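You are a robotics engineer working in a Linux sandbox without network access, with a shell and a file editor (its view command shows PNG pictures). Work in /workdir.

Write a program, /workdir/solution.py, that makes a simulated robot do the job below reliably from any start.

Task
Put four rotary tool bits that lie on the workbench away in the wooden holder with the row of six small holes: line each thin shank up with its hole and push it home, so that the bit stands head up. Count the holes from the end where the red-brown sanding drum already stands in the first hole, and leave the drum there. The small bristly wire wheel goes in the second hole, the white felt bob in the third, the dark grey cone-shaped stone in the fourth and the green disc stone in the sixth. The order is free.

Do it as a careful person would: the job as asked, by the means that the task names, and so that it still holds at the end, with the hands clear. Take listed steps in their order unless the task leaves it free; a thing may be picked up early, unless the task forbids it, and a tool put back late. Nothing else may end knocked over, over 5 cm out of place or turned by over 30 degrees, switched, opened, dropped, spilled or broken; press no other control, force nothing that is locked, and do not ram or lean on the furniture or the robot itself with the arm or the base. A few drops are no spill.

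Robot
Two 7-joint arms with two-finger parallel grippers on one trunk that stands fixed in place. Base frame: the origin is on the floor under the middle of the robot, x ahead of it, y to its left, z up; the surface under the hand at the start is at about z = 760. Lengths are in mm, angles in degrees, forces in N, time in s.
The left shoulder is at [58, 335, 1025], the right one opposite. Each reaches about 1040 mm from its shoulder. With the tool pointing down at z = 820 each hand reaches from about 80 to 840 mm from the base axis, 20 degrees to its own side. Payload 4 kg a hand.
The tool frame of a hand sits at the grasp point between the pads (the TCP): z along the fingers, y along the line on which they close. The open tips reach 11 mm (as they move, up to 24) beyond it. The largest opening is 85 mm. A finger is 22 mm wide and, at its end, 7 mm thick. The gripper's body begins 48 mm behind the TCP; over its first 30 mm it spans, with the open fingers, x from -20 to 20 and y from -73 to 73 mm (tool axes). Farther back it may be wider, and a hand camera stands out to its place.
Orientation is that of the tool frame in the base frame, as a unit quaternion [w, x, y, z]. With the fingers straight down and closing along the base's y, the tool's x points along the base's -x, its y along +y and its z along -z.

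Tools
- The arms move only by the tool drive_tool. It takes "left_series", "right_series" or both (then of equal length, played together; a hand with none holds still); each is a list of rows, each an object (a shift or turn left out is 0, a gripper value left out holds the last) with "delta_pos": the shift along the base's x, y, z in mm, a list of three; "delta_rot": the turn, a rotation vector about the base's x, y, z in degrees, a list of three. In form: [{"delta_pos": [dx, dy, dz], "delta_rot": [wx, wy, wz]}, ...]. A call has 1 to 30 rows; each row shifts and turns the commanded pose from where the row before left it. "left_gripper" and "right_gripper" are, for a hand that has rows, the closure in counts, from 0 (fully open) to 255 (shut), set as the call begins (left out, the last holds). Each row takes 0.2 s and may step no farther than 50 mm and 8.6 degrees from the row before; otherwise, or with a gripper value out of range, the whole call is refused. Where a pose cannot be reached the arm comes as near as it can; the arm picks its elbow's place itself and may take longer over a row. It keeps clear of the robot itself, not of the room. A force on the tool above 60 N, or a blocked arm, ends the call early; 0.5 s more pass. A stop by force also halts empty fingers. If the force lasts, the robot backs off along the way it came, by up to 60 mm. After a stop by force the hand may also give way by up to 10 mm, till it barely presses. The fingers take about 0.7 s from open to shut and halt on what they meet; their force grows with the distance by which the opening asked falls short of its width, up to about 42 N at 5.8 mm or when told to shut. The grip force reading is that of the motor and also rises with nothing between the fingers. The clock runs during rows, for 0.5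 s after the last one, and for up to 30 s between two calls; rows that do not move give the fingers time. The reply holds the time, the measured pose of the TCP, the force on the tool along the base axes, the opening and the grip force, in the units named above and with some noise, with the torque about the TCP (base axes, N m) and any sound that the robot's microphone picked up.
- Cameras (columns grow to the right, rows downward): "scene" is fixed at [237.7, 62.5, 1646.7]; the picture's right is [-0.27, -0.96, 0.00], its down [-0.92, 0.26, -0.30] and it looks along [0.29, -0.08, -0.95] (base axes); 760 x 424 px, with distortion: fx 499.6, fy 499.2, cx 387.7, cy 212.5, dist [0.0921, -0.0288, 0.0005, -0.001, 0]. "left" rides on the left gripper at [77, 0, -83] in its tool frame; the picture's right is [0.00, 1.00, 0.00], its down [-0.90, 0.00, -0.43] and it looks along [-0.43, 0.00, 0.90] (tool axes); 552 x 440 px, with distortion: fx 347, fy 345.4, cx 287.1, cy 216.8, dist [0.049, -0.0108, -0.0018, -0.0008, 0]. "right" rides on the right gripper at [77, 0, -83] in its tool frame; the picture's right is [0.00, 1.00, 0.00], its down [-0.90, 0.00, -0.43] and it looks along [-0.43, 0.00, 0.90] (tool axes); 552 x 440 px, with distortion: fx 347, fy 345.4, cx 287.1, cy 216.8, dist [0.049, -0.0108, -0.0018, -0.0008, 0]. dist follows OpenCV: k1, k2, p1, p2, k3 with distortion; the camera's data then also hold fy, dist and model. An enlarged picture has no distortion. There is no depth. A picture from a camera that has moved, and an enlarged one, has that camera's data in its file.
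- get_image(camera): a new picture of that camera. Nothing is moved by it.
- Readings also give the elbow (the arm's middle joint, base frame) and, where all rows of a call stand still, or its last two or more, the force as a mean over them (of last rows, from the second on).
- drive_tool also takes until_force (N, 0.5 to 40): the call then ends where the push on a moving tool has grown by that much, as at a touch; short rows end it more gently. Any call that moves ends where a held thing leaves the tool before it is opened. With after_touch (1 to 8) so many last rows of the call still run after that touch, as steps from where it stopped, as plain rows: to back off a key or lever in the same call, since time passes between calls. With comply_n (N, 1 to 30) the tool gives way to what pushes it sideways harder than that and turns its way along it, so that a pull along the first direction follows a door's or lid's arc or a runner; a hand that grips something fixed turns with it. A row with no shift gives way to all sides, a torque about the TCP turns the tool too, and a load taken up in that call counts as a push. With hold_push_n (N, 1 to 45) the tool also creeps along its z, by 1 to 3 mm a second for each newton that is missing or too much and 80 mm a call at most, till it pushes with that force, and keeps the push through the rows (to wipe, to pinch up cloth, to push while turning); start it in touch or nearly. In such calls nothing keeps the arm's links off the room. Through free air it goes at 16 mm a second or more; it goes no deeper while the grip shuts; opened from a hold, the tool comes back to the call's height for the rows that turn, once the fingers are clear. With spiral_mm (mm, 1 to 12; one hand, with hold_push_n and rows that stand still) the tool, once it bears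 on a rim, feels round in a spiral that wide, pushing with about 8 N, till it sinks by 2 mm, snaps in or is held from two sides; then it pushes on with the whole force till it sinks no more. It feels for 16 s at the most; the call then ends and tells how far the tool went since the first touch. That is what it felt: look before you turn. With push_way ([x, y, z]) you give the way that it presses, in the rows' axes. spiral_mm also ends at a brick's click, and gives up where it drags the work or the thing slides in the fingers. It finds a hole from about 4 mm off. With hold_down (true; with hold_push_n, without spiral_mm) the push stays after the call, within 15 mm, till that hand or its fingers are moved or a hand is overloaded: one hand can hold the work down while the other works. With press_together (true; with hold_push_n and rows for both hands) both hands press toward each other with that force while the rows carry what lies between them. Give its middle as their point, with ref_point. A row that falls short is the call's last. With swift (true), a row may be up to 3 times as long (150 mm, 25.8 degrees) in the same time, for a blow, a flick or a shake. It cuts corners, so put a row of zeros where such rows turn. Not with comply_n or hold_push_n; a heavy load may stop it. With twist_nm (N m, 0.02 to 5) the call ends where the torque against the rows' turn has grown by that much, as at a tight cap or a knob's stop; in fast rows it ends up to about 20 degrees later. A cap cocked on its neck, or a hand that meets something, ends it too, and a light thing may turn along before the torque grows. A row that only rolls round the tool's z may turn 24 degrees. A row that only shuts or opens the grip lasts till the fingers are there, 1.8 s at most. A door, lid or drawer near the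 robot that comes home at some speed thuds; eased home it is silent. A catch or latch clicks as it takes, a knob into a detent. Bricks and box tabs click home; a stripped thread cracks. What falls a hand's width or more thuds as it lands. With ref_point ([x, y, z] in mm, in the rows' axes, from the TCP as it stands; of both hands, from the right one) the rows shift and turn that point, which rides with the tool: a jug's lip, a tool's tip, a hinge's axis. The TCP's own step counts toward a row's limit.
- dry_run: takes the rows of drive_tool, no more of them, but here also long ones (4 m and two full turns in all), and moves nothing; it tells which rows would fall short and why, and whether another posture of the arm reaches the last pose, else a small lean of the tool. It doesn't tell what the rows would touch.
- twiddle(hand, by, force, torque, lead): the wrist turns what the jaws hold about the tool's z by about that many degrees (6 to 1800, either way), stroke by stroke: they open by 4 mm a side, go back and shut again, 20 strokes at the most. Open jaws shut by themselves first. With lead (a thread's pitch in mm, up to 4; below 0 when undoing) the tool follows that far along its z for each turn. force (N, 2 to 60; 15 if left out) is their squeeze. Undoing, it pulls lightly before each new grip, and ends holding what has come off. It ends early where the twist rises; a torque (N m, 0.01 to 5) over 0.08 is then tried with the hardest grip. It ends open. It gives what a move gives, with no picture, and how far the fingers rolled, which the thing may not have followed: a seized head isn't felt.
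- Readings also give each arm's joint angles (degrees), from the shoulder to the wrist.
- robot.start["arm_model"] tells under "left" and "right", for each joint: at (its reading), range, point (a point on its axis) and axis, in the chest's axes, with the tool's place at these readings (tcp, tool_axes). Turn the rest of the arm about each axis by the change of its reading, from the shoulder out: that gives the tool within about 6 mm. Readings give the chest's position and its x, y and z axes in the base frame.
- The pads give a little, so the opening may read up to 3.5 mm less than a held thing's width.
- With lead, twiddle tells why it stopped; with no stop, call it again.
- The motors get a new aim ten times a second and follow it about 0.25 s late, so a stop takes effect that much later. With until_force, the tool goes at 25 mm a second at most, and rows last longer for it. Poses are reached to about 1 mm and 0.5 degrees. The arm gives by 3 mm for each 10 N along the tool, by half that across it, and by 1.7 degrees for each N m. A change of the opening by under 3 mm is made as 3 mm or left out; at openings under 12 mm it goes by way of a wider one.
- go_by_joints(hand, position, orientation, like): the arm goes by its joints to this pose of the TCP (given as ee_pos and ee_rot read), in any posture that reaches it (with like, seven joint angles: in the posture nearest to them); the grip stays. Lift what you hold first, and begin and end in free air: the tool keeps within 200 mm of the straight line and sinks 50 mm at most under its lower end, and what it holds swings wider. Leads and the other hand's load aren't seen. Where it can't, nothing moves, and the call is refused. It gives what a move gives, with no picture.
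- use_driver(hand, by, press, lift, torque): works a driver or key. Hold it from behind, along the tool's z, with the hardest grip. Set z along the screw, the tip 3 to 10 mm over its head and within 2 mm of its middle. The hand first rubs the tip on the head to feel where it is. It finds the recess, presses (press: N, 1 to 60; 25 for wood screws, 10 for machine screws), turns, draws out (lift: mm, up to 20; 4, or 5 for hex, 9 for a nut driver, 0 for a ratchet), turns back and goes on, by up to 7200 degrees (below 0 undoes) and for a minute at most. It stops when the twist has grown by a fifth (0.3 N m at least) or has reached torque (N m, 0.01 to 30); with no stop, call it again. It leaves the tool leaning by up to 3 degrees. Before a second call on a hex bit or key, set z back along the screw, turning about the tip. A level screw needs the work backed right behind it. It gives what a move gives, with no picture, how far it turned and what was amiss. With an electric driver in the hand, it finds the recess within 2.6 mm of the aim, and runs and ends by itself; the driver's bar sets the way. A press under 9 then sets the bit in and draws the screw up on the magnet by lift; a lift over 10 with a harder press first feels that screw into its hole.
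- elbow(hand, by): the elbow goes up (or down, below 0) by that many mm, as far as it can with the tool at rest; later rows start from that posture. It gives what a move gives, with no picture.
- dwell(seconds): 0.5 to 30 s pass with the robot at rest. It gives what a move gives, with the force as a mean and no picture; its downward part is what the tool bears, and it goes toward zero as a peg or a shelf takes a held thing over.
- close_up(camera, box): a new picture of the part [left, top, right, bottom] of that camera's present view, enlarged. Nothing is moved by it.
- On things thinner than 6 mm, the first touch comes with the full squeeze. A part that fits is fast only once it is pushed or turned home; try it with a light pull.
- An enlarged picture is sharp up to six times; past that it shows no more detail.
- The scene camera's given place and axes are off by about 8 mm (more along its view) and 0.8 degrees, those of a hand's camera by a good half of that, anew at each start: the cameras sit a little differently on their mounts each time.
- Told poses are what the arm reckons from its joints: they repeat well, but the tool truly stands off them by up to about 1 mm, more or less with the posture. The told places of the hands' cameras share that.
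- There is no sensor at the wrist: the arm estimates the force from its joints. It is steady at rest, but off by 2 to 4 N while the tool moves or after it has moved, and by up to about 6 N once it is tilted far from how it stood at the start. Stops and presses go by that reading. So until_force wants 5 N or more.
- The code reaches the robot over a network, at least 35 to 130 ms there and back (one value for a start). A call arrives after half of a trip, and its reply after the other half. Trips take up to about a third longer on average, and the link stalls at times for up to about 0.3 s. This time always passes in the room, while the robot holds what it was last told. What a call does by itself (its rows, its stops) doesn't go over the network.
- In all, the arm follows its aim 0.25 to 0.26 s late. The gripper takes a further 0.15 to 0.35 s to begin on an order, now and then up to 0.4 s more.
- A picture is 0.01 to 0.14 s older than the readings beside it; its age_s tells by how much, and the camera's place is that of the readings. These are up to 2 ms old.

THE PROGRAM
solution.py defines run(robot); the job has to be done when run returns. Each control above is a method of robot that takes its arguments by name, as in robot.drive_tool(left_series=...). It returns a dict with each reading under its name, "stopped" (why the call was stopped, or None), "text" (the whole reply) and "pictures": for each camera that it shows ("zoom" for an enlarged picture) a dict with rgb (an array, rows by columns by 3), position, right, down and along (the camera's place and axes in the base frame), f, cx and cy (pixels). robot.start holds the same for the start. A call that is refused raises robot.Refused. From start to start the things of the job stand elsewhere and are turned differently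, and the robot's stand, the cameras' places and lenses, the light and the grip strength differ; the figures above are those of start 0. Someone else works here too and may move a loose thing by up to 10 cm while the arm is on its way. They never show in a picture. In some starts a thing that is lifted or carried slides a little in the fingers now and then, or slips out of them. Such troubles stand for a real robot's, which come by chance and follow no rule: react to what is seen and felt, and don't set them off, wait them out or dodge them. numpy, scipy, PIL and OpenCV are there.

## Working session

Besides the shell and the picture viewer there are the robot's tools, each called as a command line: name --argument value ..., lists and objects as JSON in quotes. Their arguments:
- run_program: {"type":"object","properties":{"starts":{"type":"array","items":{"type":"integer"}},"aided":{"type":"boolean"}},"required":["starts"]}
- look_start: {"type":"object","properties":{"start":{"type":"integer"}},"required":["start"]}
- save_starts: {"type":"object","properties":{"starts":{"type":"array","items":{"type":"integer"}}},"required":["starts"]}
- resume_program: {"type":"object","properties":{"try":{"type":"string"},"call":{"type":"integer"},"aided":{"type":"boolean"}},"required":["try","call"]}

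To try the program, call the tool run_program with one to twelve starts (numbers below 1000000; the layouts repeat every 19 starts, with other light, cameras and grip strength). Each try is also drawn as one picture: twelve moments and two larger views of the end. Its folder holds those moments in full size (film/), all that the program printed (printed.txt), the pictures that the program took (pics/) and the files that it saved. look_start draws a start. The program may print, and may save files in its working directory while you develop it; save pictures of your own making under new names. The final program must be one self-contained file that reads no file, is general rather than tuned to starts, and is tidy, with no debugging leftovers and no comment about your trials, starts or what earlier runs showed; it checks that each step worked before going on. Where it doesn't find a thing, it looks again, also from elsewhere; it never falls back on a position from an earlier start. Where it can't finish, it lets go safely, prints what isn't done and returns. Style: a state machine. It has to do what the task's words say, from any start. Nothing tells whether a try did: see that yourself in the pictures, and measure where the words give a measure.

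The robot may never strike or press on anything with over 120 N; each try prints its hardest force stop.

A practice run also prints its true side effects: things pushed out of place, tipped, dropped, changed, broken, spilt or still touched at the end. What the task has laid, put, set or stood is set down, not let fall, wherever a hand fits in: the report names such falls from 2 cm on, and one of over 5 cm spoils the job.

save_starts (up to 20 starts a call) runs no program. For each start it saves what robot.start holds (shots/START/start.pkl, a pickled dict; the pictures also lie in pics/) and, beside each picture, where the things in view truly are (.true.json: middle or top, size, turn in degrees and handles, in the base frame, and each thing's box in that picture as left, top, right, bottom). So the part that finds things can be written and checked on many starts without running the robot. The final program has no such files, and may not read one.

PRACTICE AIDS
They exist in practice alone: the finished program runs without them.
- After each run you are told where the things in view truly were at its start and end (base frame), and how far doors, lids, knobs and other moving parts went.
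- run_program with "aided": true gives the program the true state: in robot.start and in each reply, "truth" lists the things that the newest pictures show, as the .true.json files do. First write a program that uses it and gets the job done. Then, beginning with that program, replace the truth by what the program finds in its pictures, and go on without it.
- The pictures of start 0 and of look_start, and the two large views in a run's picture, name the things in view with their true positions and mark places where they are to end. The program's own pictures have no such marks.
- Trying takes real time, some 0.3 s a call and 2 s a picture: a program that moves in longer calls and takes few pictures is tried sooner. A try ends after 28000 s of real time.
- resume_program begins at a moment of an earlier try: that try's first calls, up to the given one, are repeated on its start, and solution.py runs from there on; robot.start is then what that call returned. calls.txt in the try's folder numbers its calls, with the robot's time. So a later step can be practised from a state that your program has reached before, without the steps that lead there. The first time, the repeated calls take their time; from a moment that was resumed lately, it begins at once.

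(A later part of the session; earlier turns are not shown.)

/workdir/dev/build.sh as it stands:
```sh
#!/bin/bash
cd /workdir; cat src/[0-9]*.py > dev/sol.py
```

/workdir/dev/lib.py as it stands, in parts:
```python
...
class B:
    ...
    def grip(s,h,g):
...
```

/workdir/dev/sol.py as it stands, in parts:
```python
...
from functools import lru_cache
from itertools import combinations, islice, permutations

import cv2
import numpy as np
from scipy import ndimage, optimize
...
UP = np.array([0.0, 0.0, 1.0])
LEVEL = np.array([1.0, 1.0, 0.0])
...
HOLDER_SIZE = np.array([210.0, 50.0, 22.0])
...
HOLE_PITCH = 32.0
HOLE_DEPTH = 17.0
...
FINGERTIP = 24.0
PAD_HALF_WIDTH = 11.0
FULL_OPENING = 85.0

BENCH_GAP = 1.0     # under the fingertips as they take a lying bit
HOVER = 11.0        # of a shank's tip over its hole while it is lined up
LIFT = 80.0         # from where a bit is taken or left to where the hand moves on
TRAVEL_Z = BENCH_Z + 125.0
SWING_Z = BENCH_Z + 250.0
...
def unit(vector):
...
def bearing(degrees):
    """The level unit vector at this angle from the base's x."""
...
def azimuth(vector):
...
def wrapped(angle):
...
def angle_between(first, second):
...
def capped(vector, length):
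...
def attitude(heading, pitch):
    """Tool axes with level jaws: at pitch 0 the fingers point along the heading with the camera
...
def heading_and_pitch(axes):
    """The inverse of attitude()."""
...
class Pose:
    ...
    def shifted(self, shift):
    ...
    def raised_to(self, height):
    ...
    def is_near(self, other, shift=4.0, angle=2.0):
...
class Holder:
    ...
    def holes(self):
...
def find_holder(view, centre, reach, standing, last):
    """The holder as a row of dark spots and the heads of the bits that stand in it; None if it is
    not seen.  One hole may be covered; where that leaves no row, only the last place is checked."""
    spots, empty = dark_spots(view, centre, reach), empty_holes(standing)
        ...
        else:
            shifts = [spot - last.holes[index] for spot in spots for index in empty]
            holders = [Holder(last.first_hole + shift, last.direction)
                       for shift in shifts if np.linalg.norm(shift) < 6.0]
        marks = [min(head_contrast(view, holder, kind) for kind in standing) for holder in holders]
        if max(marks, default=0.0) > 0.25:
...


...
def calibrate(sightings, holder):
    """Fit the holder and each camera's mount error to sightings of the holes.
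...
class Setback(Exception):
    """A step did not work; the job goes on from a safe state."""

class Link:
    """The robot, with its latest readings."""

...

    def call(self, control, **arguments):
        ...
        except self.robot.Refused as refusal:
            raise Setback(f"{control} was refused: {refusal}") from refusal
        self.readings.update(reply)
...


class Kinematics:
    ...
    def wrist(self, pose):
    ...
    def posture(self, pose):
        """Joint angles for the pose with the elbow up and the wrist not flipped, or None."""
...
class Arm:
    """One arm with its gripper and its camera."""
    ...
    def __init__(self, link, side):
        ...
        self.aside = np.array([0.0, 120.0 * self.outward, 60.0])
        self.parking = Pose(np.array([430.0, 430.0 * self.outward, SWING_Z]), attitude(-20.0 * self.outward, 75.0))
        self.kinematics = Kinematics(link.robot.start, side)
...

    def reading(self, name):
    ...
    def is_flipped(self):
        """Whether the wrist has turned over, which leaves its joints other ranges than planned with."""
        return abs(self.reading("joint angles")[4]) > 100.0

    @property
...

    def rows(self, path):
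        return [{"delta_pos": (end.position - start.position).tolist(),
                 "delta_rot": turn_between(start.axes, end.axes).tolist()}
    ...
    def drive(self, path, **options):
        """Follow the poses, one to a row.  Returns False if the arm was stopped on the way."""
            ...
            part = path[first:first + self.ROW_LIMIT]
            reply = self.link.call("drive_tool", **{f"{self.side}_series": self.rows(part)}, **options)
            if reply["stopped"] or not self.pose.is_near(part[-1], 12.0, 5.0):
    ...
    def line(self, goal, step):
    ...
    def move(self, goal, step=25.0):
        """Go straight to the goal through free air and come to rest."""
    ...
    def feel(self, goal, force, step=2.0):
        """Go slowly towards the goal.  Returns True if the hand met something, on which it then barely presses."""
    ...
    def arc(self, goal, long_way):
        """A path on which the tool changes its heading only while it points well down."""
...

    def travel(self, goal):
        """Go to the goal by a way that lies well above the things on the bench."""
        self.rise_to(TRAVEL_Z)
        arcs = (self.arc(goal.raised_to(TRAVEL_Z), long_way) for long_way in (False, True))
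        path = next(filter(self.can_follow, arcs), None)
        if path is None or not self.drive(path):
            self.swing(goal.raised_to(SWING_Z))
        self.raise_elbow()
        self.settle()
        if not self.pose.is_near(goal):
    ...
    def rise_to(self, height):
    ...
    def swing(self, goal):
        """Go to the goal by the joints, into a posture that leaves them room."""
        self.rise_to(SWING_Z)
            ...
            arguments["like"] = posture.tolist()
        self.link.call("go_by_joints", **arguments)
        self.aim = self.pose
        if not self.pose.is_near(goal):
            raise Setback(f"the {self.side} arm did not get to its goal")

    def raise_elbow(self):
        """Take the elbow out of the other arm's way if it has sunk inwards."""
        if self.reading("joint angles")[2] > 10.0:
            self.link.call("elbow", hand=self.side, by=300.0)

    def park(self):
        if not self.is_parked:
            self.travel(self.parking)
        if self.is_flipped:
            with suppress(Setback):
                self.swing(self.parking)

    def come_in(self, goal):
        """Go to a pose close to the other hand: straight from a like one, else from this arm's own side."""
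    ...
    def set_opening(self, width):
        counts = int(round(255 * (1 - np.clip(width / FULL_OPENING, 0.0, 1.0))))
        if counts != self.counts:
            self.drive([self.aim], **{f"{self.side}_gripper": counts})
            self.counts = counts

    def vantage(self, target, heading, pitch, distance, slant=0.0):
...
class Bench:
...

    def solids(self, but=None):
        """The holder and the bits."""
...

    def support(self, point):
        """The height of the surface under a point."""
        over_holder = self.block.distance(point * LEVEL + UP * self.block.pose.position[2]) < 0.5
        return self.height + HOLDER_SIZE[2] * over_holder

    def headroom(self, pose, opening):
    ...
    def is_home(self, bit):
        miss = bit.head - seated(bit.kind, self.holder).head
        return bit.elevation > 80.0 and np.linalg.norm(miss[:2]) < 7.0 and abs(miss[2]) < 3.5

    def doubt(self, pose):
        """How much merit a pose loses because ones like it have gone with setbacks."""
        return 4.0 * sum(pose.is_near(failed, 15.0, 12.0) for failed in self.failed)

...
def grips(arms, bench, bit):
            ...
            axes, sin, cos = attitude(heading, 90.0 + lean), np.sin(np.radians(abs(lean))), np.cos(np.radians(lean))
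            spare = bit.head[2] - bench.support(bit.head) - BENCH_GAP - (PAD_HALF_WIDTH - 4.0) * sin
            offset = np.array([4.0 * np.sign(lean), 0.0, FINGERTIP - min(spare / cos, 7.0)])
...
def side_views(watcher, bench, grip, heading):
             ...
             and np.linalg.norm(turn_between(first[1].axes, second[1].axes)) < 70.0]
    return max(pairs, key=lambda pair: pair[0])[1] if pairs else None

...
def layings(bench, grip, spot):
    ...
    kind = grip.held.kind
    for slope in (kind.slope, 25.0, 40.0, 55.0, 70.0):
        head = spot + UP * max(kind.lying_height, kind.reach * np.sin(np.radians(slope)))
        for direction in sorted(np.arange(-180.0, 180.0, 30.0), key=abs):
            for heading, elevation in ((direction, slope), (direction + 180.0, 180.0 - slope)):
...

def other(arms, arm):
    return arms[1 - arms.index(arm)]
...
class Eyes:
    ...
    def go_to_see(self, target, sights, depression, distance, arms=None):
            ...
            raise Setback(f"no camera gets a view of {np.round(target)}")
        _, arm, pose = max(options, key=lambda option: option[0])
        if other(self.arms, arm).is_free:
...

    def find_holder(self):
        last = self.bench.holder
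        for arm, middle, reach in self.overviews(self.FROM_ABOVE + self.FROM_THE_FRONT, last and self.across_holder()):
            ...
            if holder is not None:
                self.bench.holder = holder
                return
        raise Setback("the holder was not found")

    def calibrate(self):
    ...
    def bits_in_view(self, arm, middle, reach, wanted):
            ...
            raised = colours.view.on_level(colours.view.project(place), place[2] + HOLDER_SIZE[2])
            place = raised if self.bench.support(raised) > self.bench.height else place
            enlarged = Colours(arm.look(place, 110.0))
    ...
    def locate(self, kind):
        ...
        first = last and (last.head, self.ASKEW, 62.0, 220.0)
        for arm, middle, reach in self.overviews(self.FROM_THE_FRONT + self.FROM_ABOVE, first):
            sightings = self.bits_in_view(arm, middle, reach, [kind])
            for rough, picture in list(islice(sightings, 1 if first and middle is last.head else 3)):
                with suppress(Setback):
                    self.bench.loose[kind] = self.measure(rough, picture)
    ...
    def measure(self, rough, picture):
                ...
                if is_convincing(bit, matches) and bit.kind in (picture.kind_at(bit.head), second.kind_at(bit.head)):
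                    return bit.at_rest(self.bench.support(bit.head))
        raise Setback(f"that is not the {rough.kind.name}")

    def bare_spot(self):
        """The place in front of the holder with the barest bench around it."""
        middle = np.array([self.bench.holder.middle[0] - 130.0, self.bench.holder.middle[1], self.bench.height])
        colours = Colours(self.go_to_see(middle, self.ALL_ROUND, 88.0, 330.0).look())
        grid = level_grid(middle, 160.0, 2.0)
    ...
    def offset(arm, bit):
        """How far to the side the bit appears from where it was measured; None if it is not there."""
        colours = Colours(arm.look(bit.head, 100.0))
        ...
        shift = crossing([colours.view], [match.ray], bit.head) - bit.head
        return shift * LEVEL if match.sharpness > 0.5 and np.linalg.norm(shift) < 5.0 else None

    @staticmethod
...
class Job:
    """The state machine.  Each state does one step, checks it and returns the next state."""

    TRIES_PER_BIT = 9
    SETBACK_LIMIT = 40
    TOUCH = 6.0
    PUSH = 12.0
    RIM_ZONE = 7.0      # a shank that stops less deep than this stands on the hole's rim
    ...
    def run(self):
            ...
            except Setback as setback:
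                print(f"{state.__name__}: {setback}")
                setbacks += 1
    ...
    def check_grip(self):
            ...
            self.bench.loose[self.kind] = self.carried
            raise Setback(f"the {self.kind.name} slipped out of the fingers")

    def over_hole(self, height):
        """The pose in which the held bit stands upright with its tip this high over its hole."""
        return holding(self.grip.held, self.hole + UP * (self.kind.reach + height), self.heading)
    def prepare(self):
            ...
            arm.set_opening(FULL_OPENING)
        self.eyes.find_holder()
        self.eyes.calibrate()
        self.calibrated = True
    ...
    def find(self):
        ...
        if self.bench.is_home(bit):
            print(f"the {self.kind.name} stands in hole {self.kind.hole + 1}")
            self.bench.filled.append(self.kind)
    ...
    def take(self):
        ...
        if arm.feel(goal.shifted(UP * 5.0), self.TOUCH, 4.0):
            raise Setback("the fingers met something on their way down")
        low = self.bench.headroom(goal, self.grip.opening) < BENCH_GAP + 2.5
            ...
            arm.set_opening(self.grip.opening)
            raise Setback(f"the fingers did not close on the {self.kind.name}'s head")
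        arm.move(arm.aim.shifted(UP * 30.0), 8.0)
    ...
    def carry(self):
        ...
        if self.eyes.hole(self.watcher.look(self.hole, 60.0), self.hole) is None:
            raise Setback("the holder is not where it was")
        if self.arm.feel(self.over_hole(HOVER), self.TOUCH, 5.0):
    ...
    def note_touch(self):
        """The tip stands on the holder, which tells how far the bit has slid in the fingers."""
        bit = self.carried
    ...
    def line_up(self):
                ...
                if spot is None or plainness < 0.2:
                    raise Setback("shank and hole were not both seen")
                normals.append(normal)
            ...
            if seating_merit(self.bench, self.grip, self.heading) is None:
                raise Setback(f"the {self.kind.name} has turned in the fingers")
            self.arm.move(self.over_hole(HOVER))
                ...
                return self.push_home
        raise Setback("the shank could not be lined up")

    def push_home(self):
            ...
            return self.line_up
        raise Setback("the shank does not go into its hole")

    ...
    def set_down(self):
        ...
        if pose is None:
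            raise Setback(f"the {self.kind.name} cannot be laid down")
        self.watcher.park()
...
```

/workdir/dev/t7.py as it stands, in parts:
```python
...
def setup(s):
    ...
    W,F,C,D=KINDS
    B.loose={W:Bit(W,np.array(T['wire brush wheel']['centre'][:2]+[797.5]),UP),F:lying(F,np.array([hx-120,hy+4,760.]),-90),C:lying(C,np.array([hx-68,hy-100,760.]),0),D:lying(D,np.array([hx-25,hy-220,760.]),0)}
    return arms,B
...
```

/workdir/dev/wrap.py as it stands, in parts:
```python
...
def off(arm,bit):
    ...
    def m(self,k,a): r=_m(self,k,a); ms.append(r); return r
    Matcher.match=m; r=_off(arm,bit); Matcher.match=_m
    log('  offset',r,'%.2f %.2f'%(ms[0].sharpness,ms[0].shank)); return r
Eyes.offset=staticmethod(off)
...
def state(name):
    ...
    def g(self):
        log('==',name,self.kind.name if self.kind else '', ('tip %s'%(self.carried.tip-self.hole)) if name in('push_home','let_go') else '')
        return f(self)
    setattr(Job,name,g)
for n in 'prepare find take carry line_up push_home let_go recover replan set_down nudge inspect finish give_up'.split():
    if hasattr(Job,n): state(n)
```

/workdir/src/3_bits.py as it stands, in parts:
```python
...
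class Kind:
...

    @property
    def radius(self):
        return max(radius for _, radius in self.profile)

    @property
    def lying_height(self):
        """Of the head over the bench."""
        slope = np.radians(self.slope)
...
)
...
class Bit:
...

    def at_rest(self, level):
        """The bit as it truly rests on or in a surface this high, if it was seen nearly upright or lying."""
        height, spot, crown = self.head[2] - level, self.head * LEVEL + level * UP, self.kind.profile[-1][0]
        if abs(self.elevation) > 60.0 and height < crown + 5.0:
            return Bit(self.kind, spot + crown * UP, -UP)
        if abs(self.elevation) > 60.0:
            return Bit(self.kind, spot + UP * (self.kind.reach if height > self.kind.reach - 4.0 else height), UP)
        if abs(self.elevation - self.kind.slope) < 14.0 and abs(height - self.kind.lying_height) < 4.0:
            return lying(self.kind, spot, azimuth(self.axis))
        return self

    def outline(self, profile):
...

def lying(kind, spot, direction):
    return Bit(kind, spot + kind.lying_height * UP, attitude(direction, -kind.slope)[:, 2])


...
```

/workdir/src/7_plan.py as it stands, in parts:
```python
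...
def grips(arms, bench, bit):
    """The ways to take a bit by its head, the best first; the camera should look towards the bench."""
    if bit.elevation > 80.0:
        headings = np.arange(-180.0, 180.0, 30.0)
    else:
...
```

```bash
cd /workdir; cp -r src my/src_019; python - <<'EOF'
def sub(p,pairs):
    s=open(p).read()
    for a,b in pairs:
        assert s.count(a)==1,(p,a,s.count(a))
        s=s.replace(a,b)
    open(p,'w').write(s)

sub('src/1_base.py',[("combinations, islice, permutations","combinations, islice, permutations, product")])

sub('src/2_view.py',[('''    not seen.  One hole may be covered; where that leaves no row, only the last place is checked."""''',
'''    not seen.  One hole may be covered; where that leaves no row, the heads alone give its direction."""'''),
('''            shifts = [spot - last.holes[index] for spot in spots for index in empty]
            holders = [Holder(last.first_hole + shift, last.direction)
                       for shift in shifts if np.linalg.norm(shift) < 6.0]
''','''            holders = [Holder(spot - HOLE_PITCH * index * bearing(direction), direction)
                       for spot, index, direction in product(spots, empty, last.direction + np.arange(-45.0, 45.1, 0.5))
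                       if np.linalg.norm(spot - last.holes[index]) < 150.0]
''')])

sub('src/3_bits.py',[('''    @property
    def lying_height(self):
        """Of the head over the bench."""
        slope = np.radians(self.slope)
        return max(radius * np.cos(slope) - height * np.sin(slope) for height, radius in self.profile)

''','''    def head_height(self, elevation):
        """Over the bench, when the bit touches it with its axis rising by this much."""
        cos, sin = np.cos(np.radians(elevation)), np.sin(np.radians(elevation))
        return max(self.reach * sin, *(radius * cos - height * sin for height, radius in self.profile))

'''),
('''        height, spot, crown = self.head[2] - level, self.head * LEVEL + level * UP, self.kind.profile[-1][0]
        if abs(self.elevation) > 60.0 and height < crown + 5.0:
            return Bit(self.kind, spot + crown * UP, -UP)
        if abs(self.elevation) > 60.0:
            return Bit(self.kind, spot + UP * (self.kind.reach if height > self.kind.reach - 4.0 else height), UP)
        if abs(self.elevation - self.kind.slope) < 14.0 and abs(height - self.kind.lying_height) < 4.0:
            return lying(self.kind, spot, azimuth(self.axis))
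        return self
''','''        kind, height, spot = self.kind, self.head[2] - level, self.head * LEVEL + level * UP
        if abs(self.elevation) > 60.0 and height < kind.head_height(-90.0) + 5.0:
            return resting(kind, spot, 0.0, -90.0)
        if abs(self.elevation) > 60.0:
            return resting(kind, spot, 0.0, 90.0) if height > kind.reach - 4.0 else Bit(kind, self.head, UP)
        if abs(self.elevation - kind.slope) < 14.0 and abs(height - kind.head_height(kind.slope)) < 4.0:
            return resting(kind, spot, azimuth(self.axis), kind.slope)
        return self
'''),
('''def lying(kind, spot, direction):
    return Bit(kind, spot + kind.lying_height * UP, attitude(direction, -kind.slope)[:, 2])
''','''def resting(kind, spot, direction, elevation):
    return Bit(kind, spot + kind.head_height(elevation) * UP, attitude(direction, -elevation)[:, 2])
''')])

sub('src/5_arm.py',[
("Pose(np.array([430.0, 430.0 * self.outward, SWING_Z]), attitude(-20.0 * self.outward, 75.0))","Pose(np.array([510.0, 480.0 * self.outward, SWING_Z]), attitude(0.0, 85.0))"),
('''        """Whether the wrist has turned over, which leaves its joints other ranges than planned with."""
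        return abs(self.reading("joint angles")[4]) > 100.0
''','''        """Whether shoulder or wrist has turned over, which leaves the joints other ranges than planned with."""
        angles = self.reading("joint angles")
        return angles[1] < 0.0 or abs(angles[4]) > 100.0
'''),
('''    def rows(self, path):
''','''    def act(self, control, **arguments):
        """Call a control that moves this arm or its fingers."""
        opening = self.opening
        reply = self.link.call(control, **arguments)
        if self.counts == SHUT and self.opening < 2.0 <= opening:
            self.aim = self.pose
            raise Setback(f"the {self.side} hand is empty")
        return reply

    def rows(self, path):
'''),
('''reply = self.link.call("drive_tool", **''','''reply = self.act("drive_tool", **'''),
('''    def travel(self, goal):
        """Go to the goal by a way that lies well above the things on the bench."""
        self.rise_to(TRAVEL_Z)
        arcs = (self.arc(goal.raised_to(TRAVEL_Z), long_way) for long_way in (False, True))
        path = next(filter(self.can_follow, arcs), None)
        if path is None or not self.drive(path):
            self.swing(goal.raised_to(SWING_Z))
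        self.raise_elbow()
''','''    def cross_to(self, goal):
        """Go to over the goal, well above the things on the bench.  Returns whether that worked."""
        self.rise_to(TRAVEL_Z)
        arcs = (self.arc(goal.raised_to(TRAVEL_Z), long_way) for long_way in (False, True))
        path = next(filter(self.can_follow, arcs), None)
        return (path is not None and self.drive(path)) or self.swing(goal.raised_to(SWING_Z))

    def travel(self, goal):
        """Go to the goal from above, if need be by way of the parking pose."""
        if not self.cross_to(goal):
            self.park()
            if not self.cross_to(goal):
                raise Setback(f"the {self.side} arm found no way to its goal")
        self.raise_elbow()
'''),
('''into a posture that leaves them room."""''','''into a posture that leaves them room.  Returns whether that worked."""'''),
('''        self.link.call("go_by_joints", **arguments)
        self.aim = self.pose
        if not self.pose.is_near(goal):
            raise Setback(f"the {self.side} arm did not get to its goal")
''','''        with suppress(Refusal):
            self.act("go_by_joints", **arguments)
            self.aim = self.pose
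        return self.pose.is_near(goal)
'''),
('''        if self.reading("joint angles")[2] > 10.0:
            self.link.call("elbow", hand=self.side, by=300.0)

    def park(self):
        if not self.is_parked:
            self.travel(self.parking)
        if self.is_flipped:
            with suppress(Setback):
                self.swing(self.parking)
''','''        shoulder = self.kinematics.shoulder
        inwards = self.outward * unit(np.cross(self.kinematics.wrist(self.pose) - shoulder, UP))
        if (self.reading("elbow") - shoulder) @ inwards > 60.0:
            self.act("elbow", hand=self.side, by=300.0)

    def park(self):
        """Go to the arm's own side and into its plain posture."""
        if not (self.is_parked or self.cross_to(self.parking)):
            self.drive(self.line(Pose(self.parking.position, self.aim.axes), 25.0))
        if self.is_flipped or not self.is_parked:
            self.swing(self.parking)
'''),
('''        counts = int(round(255 * (1 - np.clip(width / FULL_OPENING, 0.0, 1.0))))
        if counts != self.counts:
            self.drive([self.aim], **{f"{self.side}_gripper": counts})
            self.counts = counts
''','''        counts = round(SHUT * (1 - width / FULL_OPENING))
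        if counts != self.counts:
            self.counts = counts
            self.drive([self.aim], **{f"{self.side}_gripper": counts})
'''),
('''class Link:
''','''class Refusal(Setback):
    """The robot refused a call."""


class Link:
'''),
('''raise Setback(f"{control} was refused''','''raise Refusal(f"{control} was refused'''),
])
sub('src/1_base.py',[("FULL_OPENING = 85.0\n","FULL_OPENING = 85.0\nSHUT = 255          # the gripper's counts\n")])
sub('src/6_room.py',[("abs(miss[2]) < 3.5","abs(miss[2]) < 4.5")])

sub('src/7_plan.py',[('''    for slope in (kind.slope, 25.0, 40.0, 55.0, 70.0):
        head = spot + UP * max(kind.lying_height, kind.reach * np.sin(np.radians(slope)))
''','''    for slope in (kind.slope, -10.0, 25.0, -25.0, 40.0, -40.0, 55.0):
        head = spot + UP * kind.head_height(slope)
'''),
('''def other(arms, arm):''','''def sweep(arms, bench, bit):
    """How to push a bit into the open with closed fingers: the arm, its first pose and its last; or None."""
    others, options = bench.solids(but=bit.kind), []
    over_head = bit.head * LEVEL + UP * (bench.support(bit.head) + FINGERTIP + 2.0)
    for direction in bench.holder.direction + np.arange(0.0, 360.0, 30.0):
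        way, lengths = bearing(direction), np.arange(30.0, 250.0, 10.0)
        length = next((length for length in lengths if distance_to(others, bit.head + length * way) > 35.0), None)
        if length is None:
            continue
        for aside, heading in product((0.0, -4.0, 4.0, -8.0, 8.0), direction + np.arange(0.0, 360.0, 90.0)):
            start = Pose(over_head + aside * bearing(direction + 90.0) - 26.0 * way, attitude(heading, 90.0))
            end = start.shifted((length + 10.0) * way)
            ease, arm = max(((min(map(arm.kinematics.ease, (start, end))), arm) for arm in arms), key=first)
            if ease > 6.0 and clearance(start, 0.0, bit_solids(bit)) > 2.0:
                room = min(clearance(start.shifted(step * way), 0.0, others) for step in range(0, int(length) + 11, 20))
                if room > 1.5:
                    merit = min(room, 4.0) + min(ease, 20.0) / 4 - abs(aside) / 4 - length / 20 - bench.doubt(start)
                    options.append((merit, arm, start, end))
    return max(options, key=first)[1:] if options else None


def other(arms, arm):''')])
sub('src/1_base.py',[("import cv2\n","import cv2\n"),("from itertools import combinations, islice, permutations, product\n","from itertools import combinations, islice, permutations, product\nfrom operator import itemgetter\n")])
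s=open('src/7_plan.py').read().replace("key=first)","key=itemgetter(0))").replace("key=lambda pair: pair[0]","key=itemgetter(0)"); open('src/7_plan.py','w').write(s)

sub('src/8_eyes.py',[("key=lambda option: option[0]","key=itemgetter(0)"),
('''        for arm, middle, reach in self.overviews(self.FROM_THE_FRONT + self.FROM_ABOVE, first):
            sightings = self.bits_in_view(arm, middle, reach, [kind])
            for rough, picture in list(islice(sightings, 1 if first and middle is last.head else 3)):
''','''        for count, overview in enumerate(self.overviews(self.FROM_THE_FRONT + self.FROM_ABOVE, first)):
            for rough, picture in list(islice(self.bits_in_view(*overview, [kind]), 3 if count else 1)):
'''),
('''    def bare_spot(self):
        """The place in front of the holder with the barest bench around it."""
        middle = np.array([self.bench.holder.middle[0] - 130.0, self.bench.holder.middle[1], self.bench.height])
''','''    def bare_spot(self):
        """The place in front of the holder with the barest bench around it."""
        middle = self.bench.forecourt
''')])
sub('src/6_room.py',[('''    def solids(self, but=None):''','''    @property
    def forecourt(self):
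        """A place on the bench between the holder and the robot."""
        return self.holder.middle * LEVEL + np.array([-120.0, 0.0, self.height])

    def solids(self, but=None):''')])
EOF
cat > src/9_job.py <<'EOF'


# ---------------------------------------------------------------------------- the job

class Job:
    """The state machine.  Each state does one step, checks it and returns the next state.

    The usual way is prepare, then for each bit choose, find, take, carry, line_up, push_home, let_go,
    verify and tick_off, and at last inspect.  A bit that lies awkwardly goes through nudge or set_down.
    Any setback leads to recover.
    """

    TRIES_PER_BIT = 10
    SETBACK_LIMIT = 30
    TOUCH = 6.0
    PUSH = 12.0
    RIM_ZONE = 7.0      # a shank that stops less deep than this stands on the hole's rim

    def __init__(self, robot):
        link = Link(robot)
        self.arms = [Arm(link, "left"), Arm(link, "right")]
        self.bench = Bench()
        self.eyes = Eyes(self.arms, self.bench)
        self.calibrated = False
        self.tries = Counter()
        self.kind = self.grip = self.heading = self.views = None
        self.attempts = 0

    def run(self):
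        state, setbacks = self.prepare, 0
        while state is not None and setbacks < self.SETBACK_LIMIT:
            try:
                state = state()
            except Setback as setback:
                print(f"{state.__name__}: {setback}")
                state, setbacks = self.recover, setbacks + 1
        self.finish()

    # ------------------------------------------------------------------------ the bit in hand

    @property
    def arm(self):
        return self.grip.arm

    @property
    def watcher(self):
        return other(self.arms, self.grip.arm)

    @property
    def hole(self):
        return self.bench.holder.holes[self.kind.hole]

    @property
    def carried(self):
        return self.grip.held.carried_by(self.arm.pose)

    @property
    def tip_height(self):
        return self.carried.tip[2] - self.hole[2]

    @property
    def is_holding(self):
        return self.grip is not None and self.arm.counts == SHUT and self.arm.opening > 2.0

    def check_grip(self):
        if not self.is_holding:
            raise Setback(f"the {self.kind.name} slipped out of the fingers")

    def over_hole(self, height):
        """The pose in which the held bit stands upright with its tip this high over its hole."""
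        return holding(self.grip.held, self.hole + UP * (self.kind.reach + height), self.heading)

    def note_touch(self):
        """The tip stands on the holder, which tells how far the bit has slid in the fingers."""
        bit = self.carried
        self.grip.held = Bit(bit.kind, bit.head - UP * (self.tip_height + 1.0), bit.axis).seen_from(self.arm.pose)

    def release(self):
        self.bench.loose[self.kind] = self.carried
        self.arm.set_opening(self.grip.opening)
        self.arm.move(self.arm.aim.shifted(UP * 30.0), 8.0)
        self.withdraw()

    def withdraw(self):
        """Take the watching hand away and the other one up; if that is empty, open it."""
        self.watcher.back_out()
        self.watcher.park()
        self.arm.rise_to(TRAVEL_Z)
        if not self.is_holding:
            self.bench.loose.setdefault(self.kind, resting(self.kind, self.bench.under(self.carried.head), 0.0, 0.0))
            self.arm.set_opening(FULL_OPENING)
            self.grip = None

    def step_aside(self):
        """Hold the bit beside the holder, out of the other hand's way."""
        place = self.bench.holder.middle * LEVEL + np.array([-70.0, 330.0 * self.arm.outward, TRAVEL_Z])
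        self.arm.travel(Pose(place, self.arm.parking.axes))
        self.check_grip()

    # ------------------------------------------------------------------------ the usual states

    def prepare(self):
        for arm in self.arms:
            arm.set_opening(FULL_OPENING)
        self.eyes.find_holder()
        self.eyes.calibrate()
        self.calibrated = True
        self.eyes.survey()
        return self.choose

    def choose(self):
        left = [kind for kind in KINDS if kind not in self.bench.filled and self.tries[kind] < self.TRIES_PER_BIT]
        if not left:
            return self.inspect
        self.kind = min(left, key=lambda kind: 2 * self.tries[kind] // self.TRIES_PER_BIT)
        self.tries[self.kind] += 1
        return self.find

    def find(self):
        bit = self.eyes.locate(self.kind)
        if self.bench.is_home(bit):
            return self.tick_off
        options = grips(self.arms, self.bench, bit)
        plan = seating_plan(self.arms, self.bench, options) or relay_plan(self.bench, options)
        if plan is None:
            return self.nudge
        self.grip, self.heading, self.views = plan
        return self.take

    def take(self):
        arm, bit = self.arm, self.bench.loose[self.kind]
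        self.bench.failed.append(self.grip.pose)
        self.watcher.park()
        if arm.is_flipped:
            arm.park()
        arm.travel(self.grip.pose.shifted(UP * LIFT))
        goal = self.grip.pose.shifted(self.eyes.offset(arm, bit))
        arm.set_opening(self.grip.opening)
        arm.move(goal.shifted(UP * 45.0))
        low = self.bench.headroom(goal, self.grip.opening) < BENCH_GAP + 2.5
        if not arm.feel(goal.shifted(UP * 5.0), self.TOUCH, 4.0):
            if arm.feel(goal.shifted(UP * (-4.0 if low else 0.0)), self.TOUCH, 1.0) or low:
                arm.move(Pose(np.append(goal.position[:2], arm.pose.position[2] + BENCH_GAP), goal.axes))
        if arm.pose.position[2] > goal.position[2] + 3.5:
            raise Setback("the fingers met something on their way down")
        arm.set_opening(0.0)
        if abs(arm.opening - (2 * self.kind.radius - 1.5)) > 4.0:
            arm.set_opening(self.grip.opening)
            raise Setback(f"the fingers did not close on the {self.kind.name}'s head")
        del self.bench.loose[self.kind]
        arm.move(arm.aim.shifted(UP * 30.0), 8.0)
        self.check_grip()
        self.attempts = 0
        return self.carry if self.views else self.set_down

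    def carry(self):
        self.arm.travel(self.over_hole(LIFT - HOLE_DEPTH))
        self.check_grip()
        self.watcher.come_in(self.views[0])
        if self.eyes.hole(self.watcher.look(self.hole, 60.0), self.hole) is None:
            raise Setback("the holder is not where it was")
        if self.arm.feel(self.over_hole(HOVER), self.TOUCH, 5.0):
            self.note_touch()
        self.arm.move(self.over_hole(HOVER))
        return self.line_up

    def line_up(self):
        for _ in range(4):
            expected, normals, misses = self.carried, [], []
            for pose in self.views:
                if not self.watcher.pose.is_near(pose):
                    self.watcher.come_in(pose)
                view = self.watcher.look(self.hole + UP * (HOVER + self.kind.reach) / 2, 65.0)
                self.check_grip()
                stretch = open_stretch(expected, view.camera.position, hand_solids(self.arm.pose, self.arm.opening))
                normal, plainness = shank_plane(view, expected, stretch)
                spot = self.eyes.hole(view, self.hole)
                if spot is None or plainness < 0.2:
                    raise Setback("shank and hole were not both seen")
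                normals.append(normal)
                misses.append(normal @ (view.camera.position - spot))
            self.views.reverse()
            seen = bit_over_hole(expected, self.hole, normals, misses)
            self.grip.held = seen.seen_from(self.arm.pose)
            if seating_merit(self.bench, self.grip, self.heading) is None:
                raise Setback(f"the {self.kind.name} has turned in the fingers")
            self.arm.move(self.over_hole(HOVER))
            if angle_between(seen.axis, UP) < 2.5 and np.linalg.norm(seen.tip - expected.tip) < 1.5:
                return self.push_home
        raise Setback("the shank could not be lined up")

    def push_home(self):
        arm = self.arm
        self.attempts += 1
        for _ in range(4):
            arm.feel(self.over_hole(-HOLE_DEPTH - 4.0), self.TOUCH, 1.5)
            if self.tip_height < -self.RIM_ZONE:
                arm.feel(arm.aim.shifted(-18.0 * UP), self.PUSH, 1.0)
                return self.let_go
            pressed = arm.aim.shifted(-0.7 * UP)
            inwards = (self.hole - self.carried.tip) * LEVEL
            arm.drive([pressed.shifted(part * inwards) for part in (0.0, 1 / 3, 2 / 3, 1.0, 1.0)])
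        arm.move(arm.aim.shifted(UP * HOVER), 5.0)
        if self.attempts % 3:
            return self.line_up
        raise Setback("the shank does not go into its hole")

    def let_go(self):
        self.release()
        return self.verify

    def verify(self):
        if not self.bench.is_home(self.eyes.locate(self.kind)):
            raise Setback(f"the {self.kind.name} does not stand in its hole")
        return self.tick_off

    def tick_off(self):
        print(f"the {self.kind.name} stands in hole {self.kind.hole + 1}")
        self.bench.filled.append(self.kind)
        self.bench.failed.clear()
        del self.bench.loose[self.kind]
        return self.choose

    def inspect(self):
        missing = self.eyes.missing()
        if missing and self.eyes.follow_holder():
            missing = self.eyes.missing()
        for kind in missing:
            self.bench.filled.remove(kind)
            self.bench.loose[kind] = seated(kind, self.bench.holder)
        return self.choose if missing else None

    # ------------------------------------------------------------------------ the ways out of trouble

    def recover(self):
        if self.grip is not None:
            self.withdraw()
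        if self.grip is not None:
            return self.replan
        for arm in self.arms:
            arm.rise_to(TRAVEL_Z)
            arm.set_opening(FULL_OPENING)
        if not self.calibrated:
            return self.prepare
        self.eyes.follow_holder()
        return self.choose

    def replan(self):
        """With the bit still in hand, seek another way to its hole."""
        self.tries[self.kind] += 1
        if self.views:
            self.bench.failed += [self.over_hole(-HOLE_DEPTH), *self.views]
        self.step_aside()
        self.eyes.follow_holder()
        plan = seating_plan(self.arms, self.bench, [self.grip])
        if plan is None or self.tries[self.kind] % 4 == 0 or self.tries[self.kind] > self.TRIES_PER_BIT:
            return self.set_down
        self.watcher.park()
        _, self.heading, self.views = plan
        return self.carry

    def set_down(self):
        """Lay the bit on bare bench, to be taken anew."""
        self.step_aside()
        poses = layings(self.bench, self.grip, self.eyes.bare_spot())
        pose = next((pose for pose in poses if not self.bench.doubt(pose)), None)
        if pose is None:
            raise Setback(f"the {self.kind.name} cannot be laid down")
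        self.bench.failed.append(pose)
        self.watcher.park()
        self.arm.travel(pose.shifted(UP * LIFT))
        self.arm.feel(pose.shifted(-8.0 * UP), self.TOUCH, 3.0)
        self.release()
        return self.choose

    def nudge(self):
        """Push a bit that the fingers do not fit around into the open."""
        bit = self.bench.loose[self.kind]
        plan = sweep(self.arms, self.bench, bit)
        if plan is None:
            raise Setback(f"the fingers do not get at the {self.kind.name}")
        arm, start, end = plan
        self.bench.failed.append(start)
        other(self.arms, arm).park()
        arm.set_opening(1.0)
        arm.travel(start.shifted(UP * LIFT))
        if arm.feel(start, self.TOUCH, 3.0):
            raise Setback("the fingers met something on their way down")
        arm.feel(end, self.TOUCH, 5.0)
        bit.head = bit.head + (arm.pose.position - start.position) * LEVEL
        arm.move(arm.aim.shifted(capped(start.position - end.position, 5.0)))
        return self.recover

    def finish(self):
        """Put down what is still held, take the hands away and tell what is left undone."""
        with suppress(Setback):
            if self.is_holding:
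                self.withdraw()
                self.set_down()
        with suppress(Setback):
            if self.is_holding:
                self.arm.feel(Pose(self.bench.under(self.arm.aim.position), self.arm.aim.axes), self.TOUCH, 5.0)
                self.release()
        for arm in self.arms:
            with suppress(Setback):
                arm.park()
        for kind in KINDS:
            if kind not in self.bench.filled:
                print(f"not done: the {kind.name} is not in hole {kind.hole + 1}")


def run(robot):
    Job(robot).run()
EOF
python - <<'EOF'
def sub(p,pairs):
    s=open(p).read()
    for a,b in pairs:
        assert s.count(a)==1,(p,a,s.count(a))
        s=s.replace(a,b)
    open(p,'w').write(s)
sub('/workdir/src/6_room.py',[('''    def support(self, point):
        """The height of the surface under a point."""
        over_holder = self.block.distance(point * LEVEL + UP * self.block.pose.position[2]) < 0.5
        return self.height + HOLDER_SIZE[2] * over_holder
''','''    def under(self, point):
        """The place on the bench or on the holder that lies under a point."""
        over_holder = self.block.distance(point * LEVEL + UP * self.block.pose.position[2]) < 0.5
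        return point * LEVEL + UP * (self.height + HOLDER_SIZE[2] * over_holder)
'''),
('''"""How much merit a pose loses because ones like it have gone with setbacks."""''','''"""How much merit a pose loses because ones like it have been tried in vain."""''')])
sub('/workdir/src/3_bits.py',[('''    def at_rest(self, level):
        """The bit as it truly rests on or in a surface this high, if it was seen nearly upright or lying."""
        kind, height, spot = self.kind, self.head[2] - level, self.head * LEVEL + level * UP
''','''    def at_rest(self, spot):
        """The bit as it truly rests with its head over this spot, if it was seen nearly upright or lying."""
        kind, height = self.kind, self.head[2] - spot[2]
''')])
sub('/workdir/src/7_plan.py',[("bench.support(bit.head) - BENCH_GAP","bench.under(bit.head)[2] - BENCH_GAP"),
("bit.head * LEVEL + UP * (bench.support(bit.head) + FINGERTIP + 2.0)","bench.under(bit.head) + UP * (FINGERTIP + 2.0)"),
('''def sweep(arms''','''def relay_plan(bench, options):
    """The best of these grips with which the bit can be laid down elsewhere, as a plan without a seating."""
    return next(((grip, None, None) for grip in options if any(layings(bench, grip, bench.forecourt))), None)


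def sweep(arms''')])
sub('/workdir/src/8_eyes.py',[("self.bench.support(raised) > self.bench.height","self.bench.under(raised)[2] > self.bench.height"),
("bit.at_rest(self.bench.support(bit.head))","bit.at_rest(self.bench.under(bit.head))"),
('''    def find_holder(self):
        last''','''    def follow_holder(self):
        """Look for the holder, first where it was.  Returns whether it was found."""
        last'''),
('''                self.bench.holder = holder
                return
        raise Setback("the holder was not found")
''','''                self.bench.holder = holder
                return True
        return False
'''),
('''"""How far to the side the bit appears from where it was measured; None if it is not there."""''','''"""How far to the side the bit appears from where it was measured."""'''),
('''        return shift * LEVEL if match.sharpness > 0.5 and np.linalg.norm(shift) < 5.0 else None
''','''        if match.sharpness < 0.5 or np.linalg.norm(shift) > 5.0:
            raise Setback(f"the {bit.kind.name} is not where it was")
        return shift * LEVEL
''')])
sub('/workdir/src/9_job.py',[('''        self.eyes.find_holder()
''','''        if not self.eyes.follow_holder():
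            raise Setback("the holder was not found")
''')])
import re
for f in ('6_room','7_plan','9_job'):
    p=f'/workdir/src/{f}.py'; s=open(p).read(); s=s.replace('.failed','.tried').replace('for failed in','for tried in').replace('is_near(failed','is_near(tried'); open(p,'w').write(s)
sub('/workdir/dev/wrap.py',[("Matcher.match=m; r=_off(arm,bit); Matcher.match=_m\n    log('  offset',r,'%.2f %.2f'%(ms[0].sharpness,ms[0].shank)); return r",
"Matcher.match=m; r=None\n    try: r=_off(arm,bit)\n    finally: Matcher.match=_m; log('  offset',r,'%.2f %.2f'%(ms[0].sharpness,ms[0].shank))\n    return r"),
("let_go recover","let_go verify recover"),
("('tip %s'%(self.carried.tip-self.hole)) if name in('push_home','let_go') else '')","('tip %s'%(self.carried.tip-self.hole)) if name in('push_home','let_go') else ('grip %s %s %s'%(self.grip.pose.position,np.round(heading_and_pitch(self.grip.pose.axes)),self.heading)) if name=='take' else '')")])
sub('/workdir/dev/t7.py',[("F:lying(F,np.array([hx-120,hy+4,760.]),-90),C:lying(C,np.array([hx-68,hy-100,760.]),0),D:lying(D,np.array([hx-25,hy-220,760.]),0)","F:resting(F,np.array([hx-120,hy+4,760.]),-90,F.slope),C:resting(C,np.array([hx-68,hy-100,760.]),0,C.slope),D:resting(D,np.array([hx-25,hy-220,760.]),0,D.slope)")])
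EOF
bash dev/build.sh; python -m pyflakes dev/sol.py 2>&1 | head; cd dev; cat > t14.py <<'EOF'
from t7 import *
import multiprocessing as mp, collections
def job(i):
    rng=np.random.default_rng(i); s=i%19; arms,B=setup(s); n=rng.integers(4)
    for k in KINDS[:n]: del B.loose[k]; B.filled.append(k)
    k=KINDS[n]; mode=['far','far','near','near','top','inv'][i%6]
    for _ in range(1000):
        c=B.holder.middle*LEVEL+UP*760
        if mode in('far','inv'): spot=c+np.array([rng.uniform(-220,110),rng.uniform(-300,350),0])
        elif mode=='near': spot=c+np.array([rng.choice([-1,1])*rng.uniform(31,50),rng.uniform(-110,110),0])
        else: spot=c+np.array([rng.uniform(-20,20),rng.uniform(-100,100),22])
        bit=resting(k,spot,rng.uniform(-180,180),-90. if mode=='inv' else k.slope)
        pts=np.vstack([bit.outline(k.profile),bit.outline([(-d,1.6) for d in range(0,int(k.reach),3)])])+UP*(2 if mode=='top' else 0)
        if distance_to(B.solids(k),pts)>0.05: break
    B.loose[k]=bit; t0=time.time()
    G=grips(arms,B,bit); res='direct' if seating_plan(arms,B,G) else 'relay' if relay_plan(B,G) else 'sweep' if sweep(arms,B,bit) else 'NONE'
    return mode,res,k.name,np.round(bit.head-c),round(azimuth(bit.axis)),len(G),round(time.time()-t0,1),s
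if __name__=='__main__':
    with mp.Pool(4) as p: R=p.map(job,range(360))
    print(sorted(collections.Counter((r[0],r[1]) for r in R).items())); print('max t',max(r[6] for r in R))
    for r in R:
        if r[1]=='NONE': print(r)
EOF
nproc; time OMP_NUM_THREADS=1 python t14.py
```

```text
python3.13: No module named pyflakes
2
[(('far', 'direct'), 83), (('far', 'relay'), 29), (('far', 'sweep'), 8), (('inv', 'relay'), 20), (('inv', 'sweep'), 40), (('near', 'NONE'), 6), (('near', 'direct'), 15), (('near', 'relay'), 1), (('near', 'sweep'), 98), (('top', 'NONE'), 1), (('top', 'direct'), 44), (('top', 'relay'), 2), (('top', 'sweep'), 13)]
max t 33.1
('near', 'NONE', 'wire wheel', array([38., 45., 10.]), 130, 0, 1.0, 14)
('near', 'NONE', 'wire wheel', array([ -46., -108.,   10.]), -108, 0, 1.2, 8)
('near', 'NONE', 'disc stone', array([ 41., -80.,  10.]), -70, 0, 1.1, 1)
('near', 'NONE', 'wire wheel', array([41., 80., 10.]), 85, 0, 0.9, 12)
('near', 'NONE', 'cone stone', array([44., 37.,  8.]), 131, 0, 0.9, 14)
('top', 'NONE', 'felt bob', array([ 9., 54., 28.]), 97, 0, 1.1, 14)
('near', 'NONE', 'cone stone', array([ 48., -55.,   8.]), 104, 0, 0.7, 0)
real	6m50.317s
user	13m0.364s
sys	0m2.257s
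```

```bash
cd /workdir; python - <<'EOF'
def sub(p,pairs):
    s=open(p).read()
    for a,b in pairs:
        assert s.count(a)==1,(p,a,s.count(a))
        s=s.replace(a,b)
    open(p,'w').write(s)
s=open('src/7_plan.py').read()
i=s.index('def sweep('); j=s.index('def other(')
s=s[:i]+'''def sweep(arms, bench, bit):
    """How to push a bit into the open with closed fingers: the arm, its first pose and its last; or None."""
    others, under_head, options = bench.solids(but=bit.kind), bench.under(bit.head), []
    for direction in bench.holder.direction + np.arange(0.0, 360.0, 30.0):
        way, lengths = bearing(direction), np.arange(40.0, 250.0, 10.0)
        length = next((length for length in lengths if distance_to(others, bit.head + length * way) > 40.0), None)
        if length is None:
            continue
        detour = length + np.linalg.norm(bit.head + length * way - bench.forecourt)
        for aside, quarter, pitch in product((0.0, -6.0, 6.0), range(4), (90.0, 70.0, 110.0)):
            axes = attitude(direction + 90.0 * quarter, pitch)
            tips = under_head + aside * bearing(direction + 90.0) - 28.0 * way
            start = Pose(tips + UP * (2.0 + PAD_HALF_WIDTH * abs(axes[2, 0])) - FINGERTIP * axes[:, 2], axes)
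            end = start.shifted((length + 15.0) * way)
            ease, arm = max(((min(map(arm.kinematics.ease, (start, end))), arm) for arm in arms), key=itemgetter(0))
            if ease > 6.0 and clearance(start, 0.0, bit_solids(bit)) > 2.0:
                merit = min(ease, 20.0) / 4 - abs(aside) / 4 - abs(pitch - 90.0) / 10 - detour / 30 - bench.doubt(start)
                options.append((merit, arm, start, end))
    for _, arm, start, end in sorted(options, key=itemgetter(0), reverse=True):
        if all(clearance(Pose(place, start.axes), 0.0, others) > 2.0
               for place in np.linspace(start.position, end.position, 12)):
            return arm, start, end
    return None


'''+s[j:]
open('src/7_plan.py','w').write(s)
sub('src/7_plan.py',[("    if bit.elevation > 80.0:\n        headings","    if abs(bit.elevation) > 80.0:\n        headings")])
EOF
bash dev/build.sh; cd dev; cat > t15.py <<'EOF'
from t7 import *
import multiprocessing as mp
def job(a):
    s,n=a; arms,B=setup(s)
    for k in KINDS[:n]: del B.loose[k]; B.filled.append(k)
    k=KINDS[n]; B.loose={}; out=''
    for d in range(-180,180,30):
        bit=resting(k,B.forecourt,d,k.slope); G=grips(arms,B,bit)
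        sides={g.arm.side[0] for g in G if seatings(B,g)}
        out+='%4d:%-2s'%(d,''.join(sorted(sides)))
    return B.holder.middle[:2],k.name[:4],out
if __name__=='__main__':
    with mp.Pool(2) as p:
        for r in p.map(job,[(s,n) for s in (0,1,9) for n in range(4)]): print(*r)
EOF
time OMP_NUM_THREADS=1 python t15.py
```

```text
[640. 100.] wire -180:lr-150:lr-120:lr -90:lr -60:lr -30:lr   0:lr  30:lr  60:lr  90:lr 120:lr 150:lr
[640. 100.] felt -180:lr-150:lr-120:lr -90:lr -60:lr -30:lr   0:l   30:l   60:l   90:l  120:lr 150:lr
[640. 100.] cone -180:lr-150:lr-120:lr -90:lr -60:lr -30:lr   0:lr  30:lr  60:lr  90:lr 120:lr 150:lr
[640. 100.] disc -180:lr-150:lr-120:lr -90:lr -60:lr -30:lr   0:lr  30:lr  60:lr  90:lr 120:lr 150:lr
[590.   0.] wire -180:lr-150:lr-120:lr -90:lr -60:lr -30:lr   0:lr  30:lr  60:lr  90:lr 120:lr 150:lr
[590.   0.] felt -180:lr-150:lr-120:lr -90:lr -60:lr -30:lr   0:lr  30:lr  60:lr  90:lr 120:lr 150:lr
[590.   0.] cone -180:lr-150:lr-120:lr -90:lr -60:lr -30:lr   0:lr  30:lr  60:lr  90:lr 120:lr 150:lr
[590.   0.] disc -180:lr-150:lr-120:lr -90:lr -60:lr -30:lr   0:lr  30:lr  60:lr  90:lr 120:lr 150:lr
[540.  50.] wire -180:lr-150:lr-120:lr -90:lr -60:lr -30:lr   0:lr  30:lr  60:lr  90:lr 120:lr 150:lr
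[540.  50.] felt -180:lr-150:lr-120:lr -90:lr -60:lr -30:lr   0:lr  30:lr  60:lr  90:lr 120:lr 150:lr
[540.  50.] cone -180:lr-150:lr-120:lr -90:lr -60:lr -30:lr   0:lr  30:lr  60:lr  90:lr 120:lr 150:lr
[540.  50.] disc -180:lr-150:lr-120:lr -90:lr -60:lr -30:lr   0:lr  30:lr  60:lr  90:lr 120:lr 150:lr
real	0m40.248s
user	1m5.335s
sys	0m0.170s
```

```bash
cd /workdir/dev; cat > t14.py <<'EOF'
from t7 import *
import multiprocessing as mp, collections
MODES=sys.argv[1].split(','); NN=int(sys.argv[2])
def make(i):
    rng=np.random.default_rng(i); s=i%19; arms,B=setup(s); n=rng.integers(4)
    for k in KINDS[:n]: del B.loose[k]; B.filled.append(k)
    k=KINDS[n]; mode=MODES[i%len(MODES)]
    for _ in range(1000):
        c=B.holder.middle*LEVEL+UP*760
        if mode in('far','inv'): spot=c+np.array([rng.uniform(-220,110),rng.uniform(-300,350),0])
        elif mode=='near': spot=c+np.array([rng.choice([-1,1])*rng.uniform(31,50),rng.uniform(-110,110),0])
        else: spot=c+np.array([rng.uniform(-20,20),rng.uniform(-100,100),22])
        bit=resting(k,spot,rng.uniform(-180,180),-90. if mode=='inv' else k.slope)
        pts=np.vstack([bit.outline(k.profile),bit.outline([(-d,1.6) for d in range(0,int(k.reach),3)])])+UP*(2 if mode=='top' else 0)
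        if distance_to(B.solids(k),pts)>0.05: break
    B.loose[k]=bit
    return arms,B,bit,mode,c,s
def job(i):
    arms,B,bit,mode,c,s=make(i); t0=time.time()
    G=grips(arms,B,bit); res='direct' if seating_plan(arms,B,G) else 'relay' if relay_plan(B,G) else 'sweep' if sweep(arms,B,bit) else 'NONE'
    t=round(time.time()-t0,1)
    info=sorted({(g.arm.side[0],round(wrapped(heading_and_pitch(g.pose.axes)[0]-azimuth(bit.axis))),bool(seatings(B,g))) for g in G}) if res!='direct' and mode=='far' else ''
    return mode,res,i,bit.kind.name,c[:2],np.round(bit.head-c),round(azimuth(bit.axis)),len(G),t,info
if __name__=='__main__':
    with mp.Pool(2) as p: R=p.map(job,range(NN))
    print(sorted(collections.Counter((r[0],r[1]) for r in R).items())); print('max t',max(r[8] for r in R))
    for r in R:
        if r[1] in sys.argv[3].split(','): print(*r)
EOF
time OMP_NUM_THREADS=1 python t14.py far 80 relay,sweep,NONE
```

```text
[(('far', 'direct'), 61), (('far', 'relay'), 15), (('far', 'sweep'), 4)]
max t 16.4
far relay 3 disc stone [590. 100.] [-142.  221.   10.] 30 19 11.7 [('l', -180, False), ('l', 0, False), ('l', 0, True), ('r', -180, False), ('r', 0, False)]
far sweep 5 cone stone [590. 100.] [47. 35.  8.] -77 0 0.4 []
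far relay 7 disc stone [590.  50.] [ 76. 204.  10.] -99 14 12.6 [('l', -180, False), ('l', 0, False), ('l', 0, True)]
far relay 8 cone stone [590. 100.] [106. -93.   8.] 104 11 11.3 [('l', -180, False), ('l', 0, True), ('r', -180, False), ('r', 0, False)]
far relay 13 disc stone [590.  50.] [ 62. 227.  10.] -86 14 12.0 [('l', -180, False), ('l', 0, False), ('l', 0, True)]
far sweep 18 disc stone [540. 100.] [  17. -117.   10.] -150 0 0.3 []
far sweep 29 disc stone [540.  50.] [-53.  38.  10.] -85 0 0.3 []
far relay 32 disc stone [590.  50.] [  7. 332.  10.] 168 14 11.4 [('l', 0, False), ('l', 0, True), ('l', 180, False)]
far relay 33 disc stone [640.  50.] [-32. 290.  10.] -88 14 11.9 [('l', -180, False), ('l', 0, False), ('l', 0, True)]
far relay 34 wire wheel [640.   0.] [  68. -142.   10.] 54 8 0.1 [('r', -180, False), ('r', 0, False)]
far relay 40 cone stone [640.  50.] [  9. 312.   8.] -159 12 10.0 [('l', -180, False), ('l', 0, False), ('l', 0, True)]
far relay 45 disc stone [590.  50.] [-46. 196.  10.] 112 14 12.5 [('l', -180, False), ('l', 0, False), ('l', 0, True), ('r', -180, False)]
far relay 52 disc stone [640.  50.] [-38. 329.  10.] -37 14 12.2 [('l', -180, False), ('l', 0, False), ('l', 0, True)]
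far relay 61 felt bob [590.   0.] [-77. 348.   6.] 179 12 7.4 [('l', -180, False), ('l', 0, False), ('l', 0, True)]
far relay 63 felt bob [590.  50.] [ 107. -172.    6.] 2 12 0.1 [('l', -180, False), ('l', 0, False), ('r', -180, False), ('r', 0, False)]
far sweep 65 wire wheel [590. 100.] [-49. -56.  10.] -98 0 0.5 []
far relay 71 disc stone [640.  50.] [-46. 195.  10.] 49 16 12.3 [('l', 0, False), ('l', 0, True), ('l', 180, False), ('r', 0, False), ('r', 180, False)]
far relay 76 cone stone [640. 100.] [105. 144.   8.] 80 12 7.1 [('l', -180, False), ('l', 0, False), ('l', 0, True)]
far relay 78 cone stone [640.  50.] [82. 37.  8.] 121 6 9.8 [('l', 0, True), ('l', 180, False)]
real	3m25.958s
user	6m6.221s
sys	0m0.540s
```

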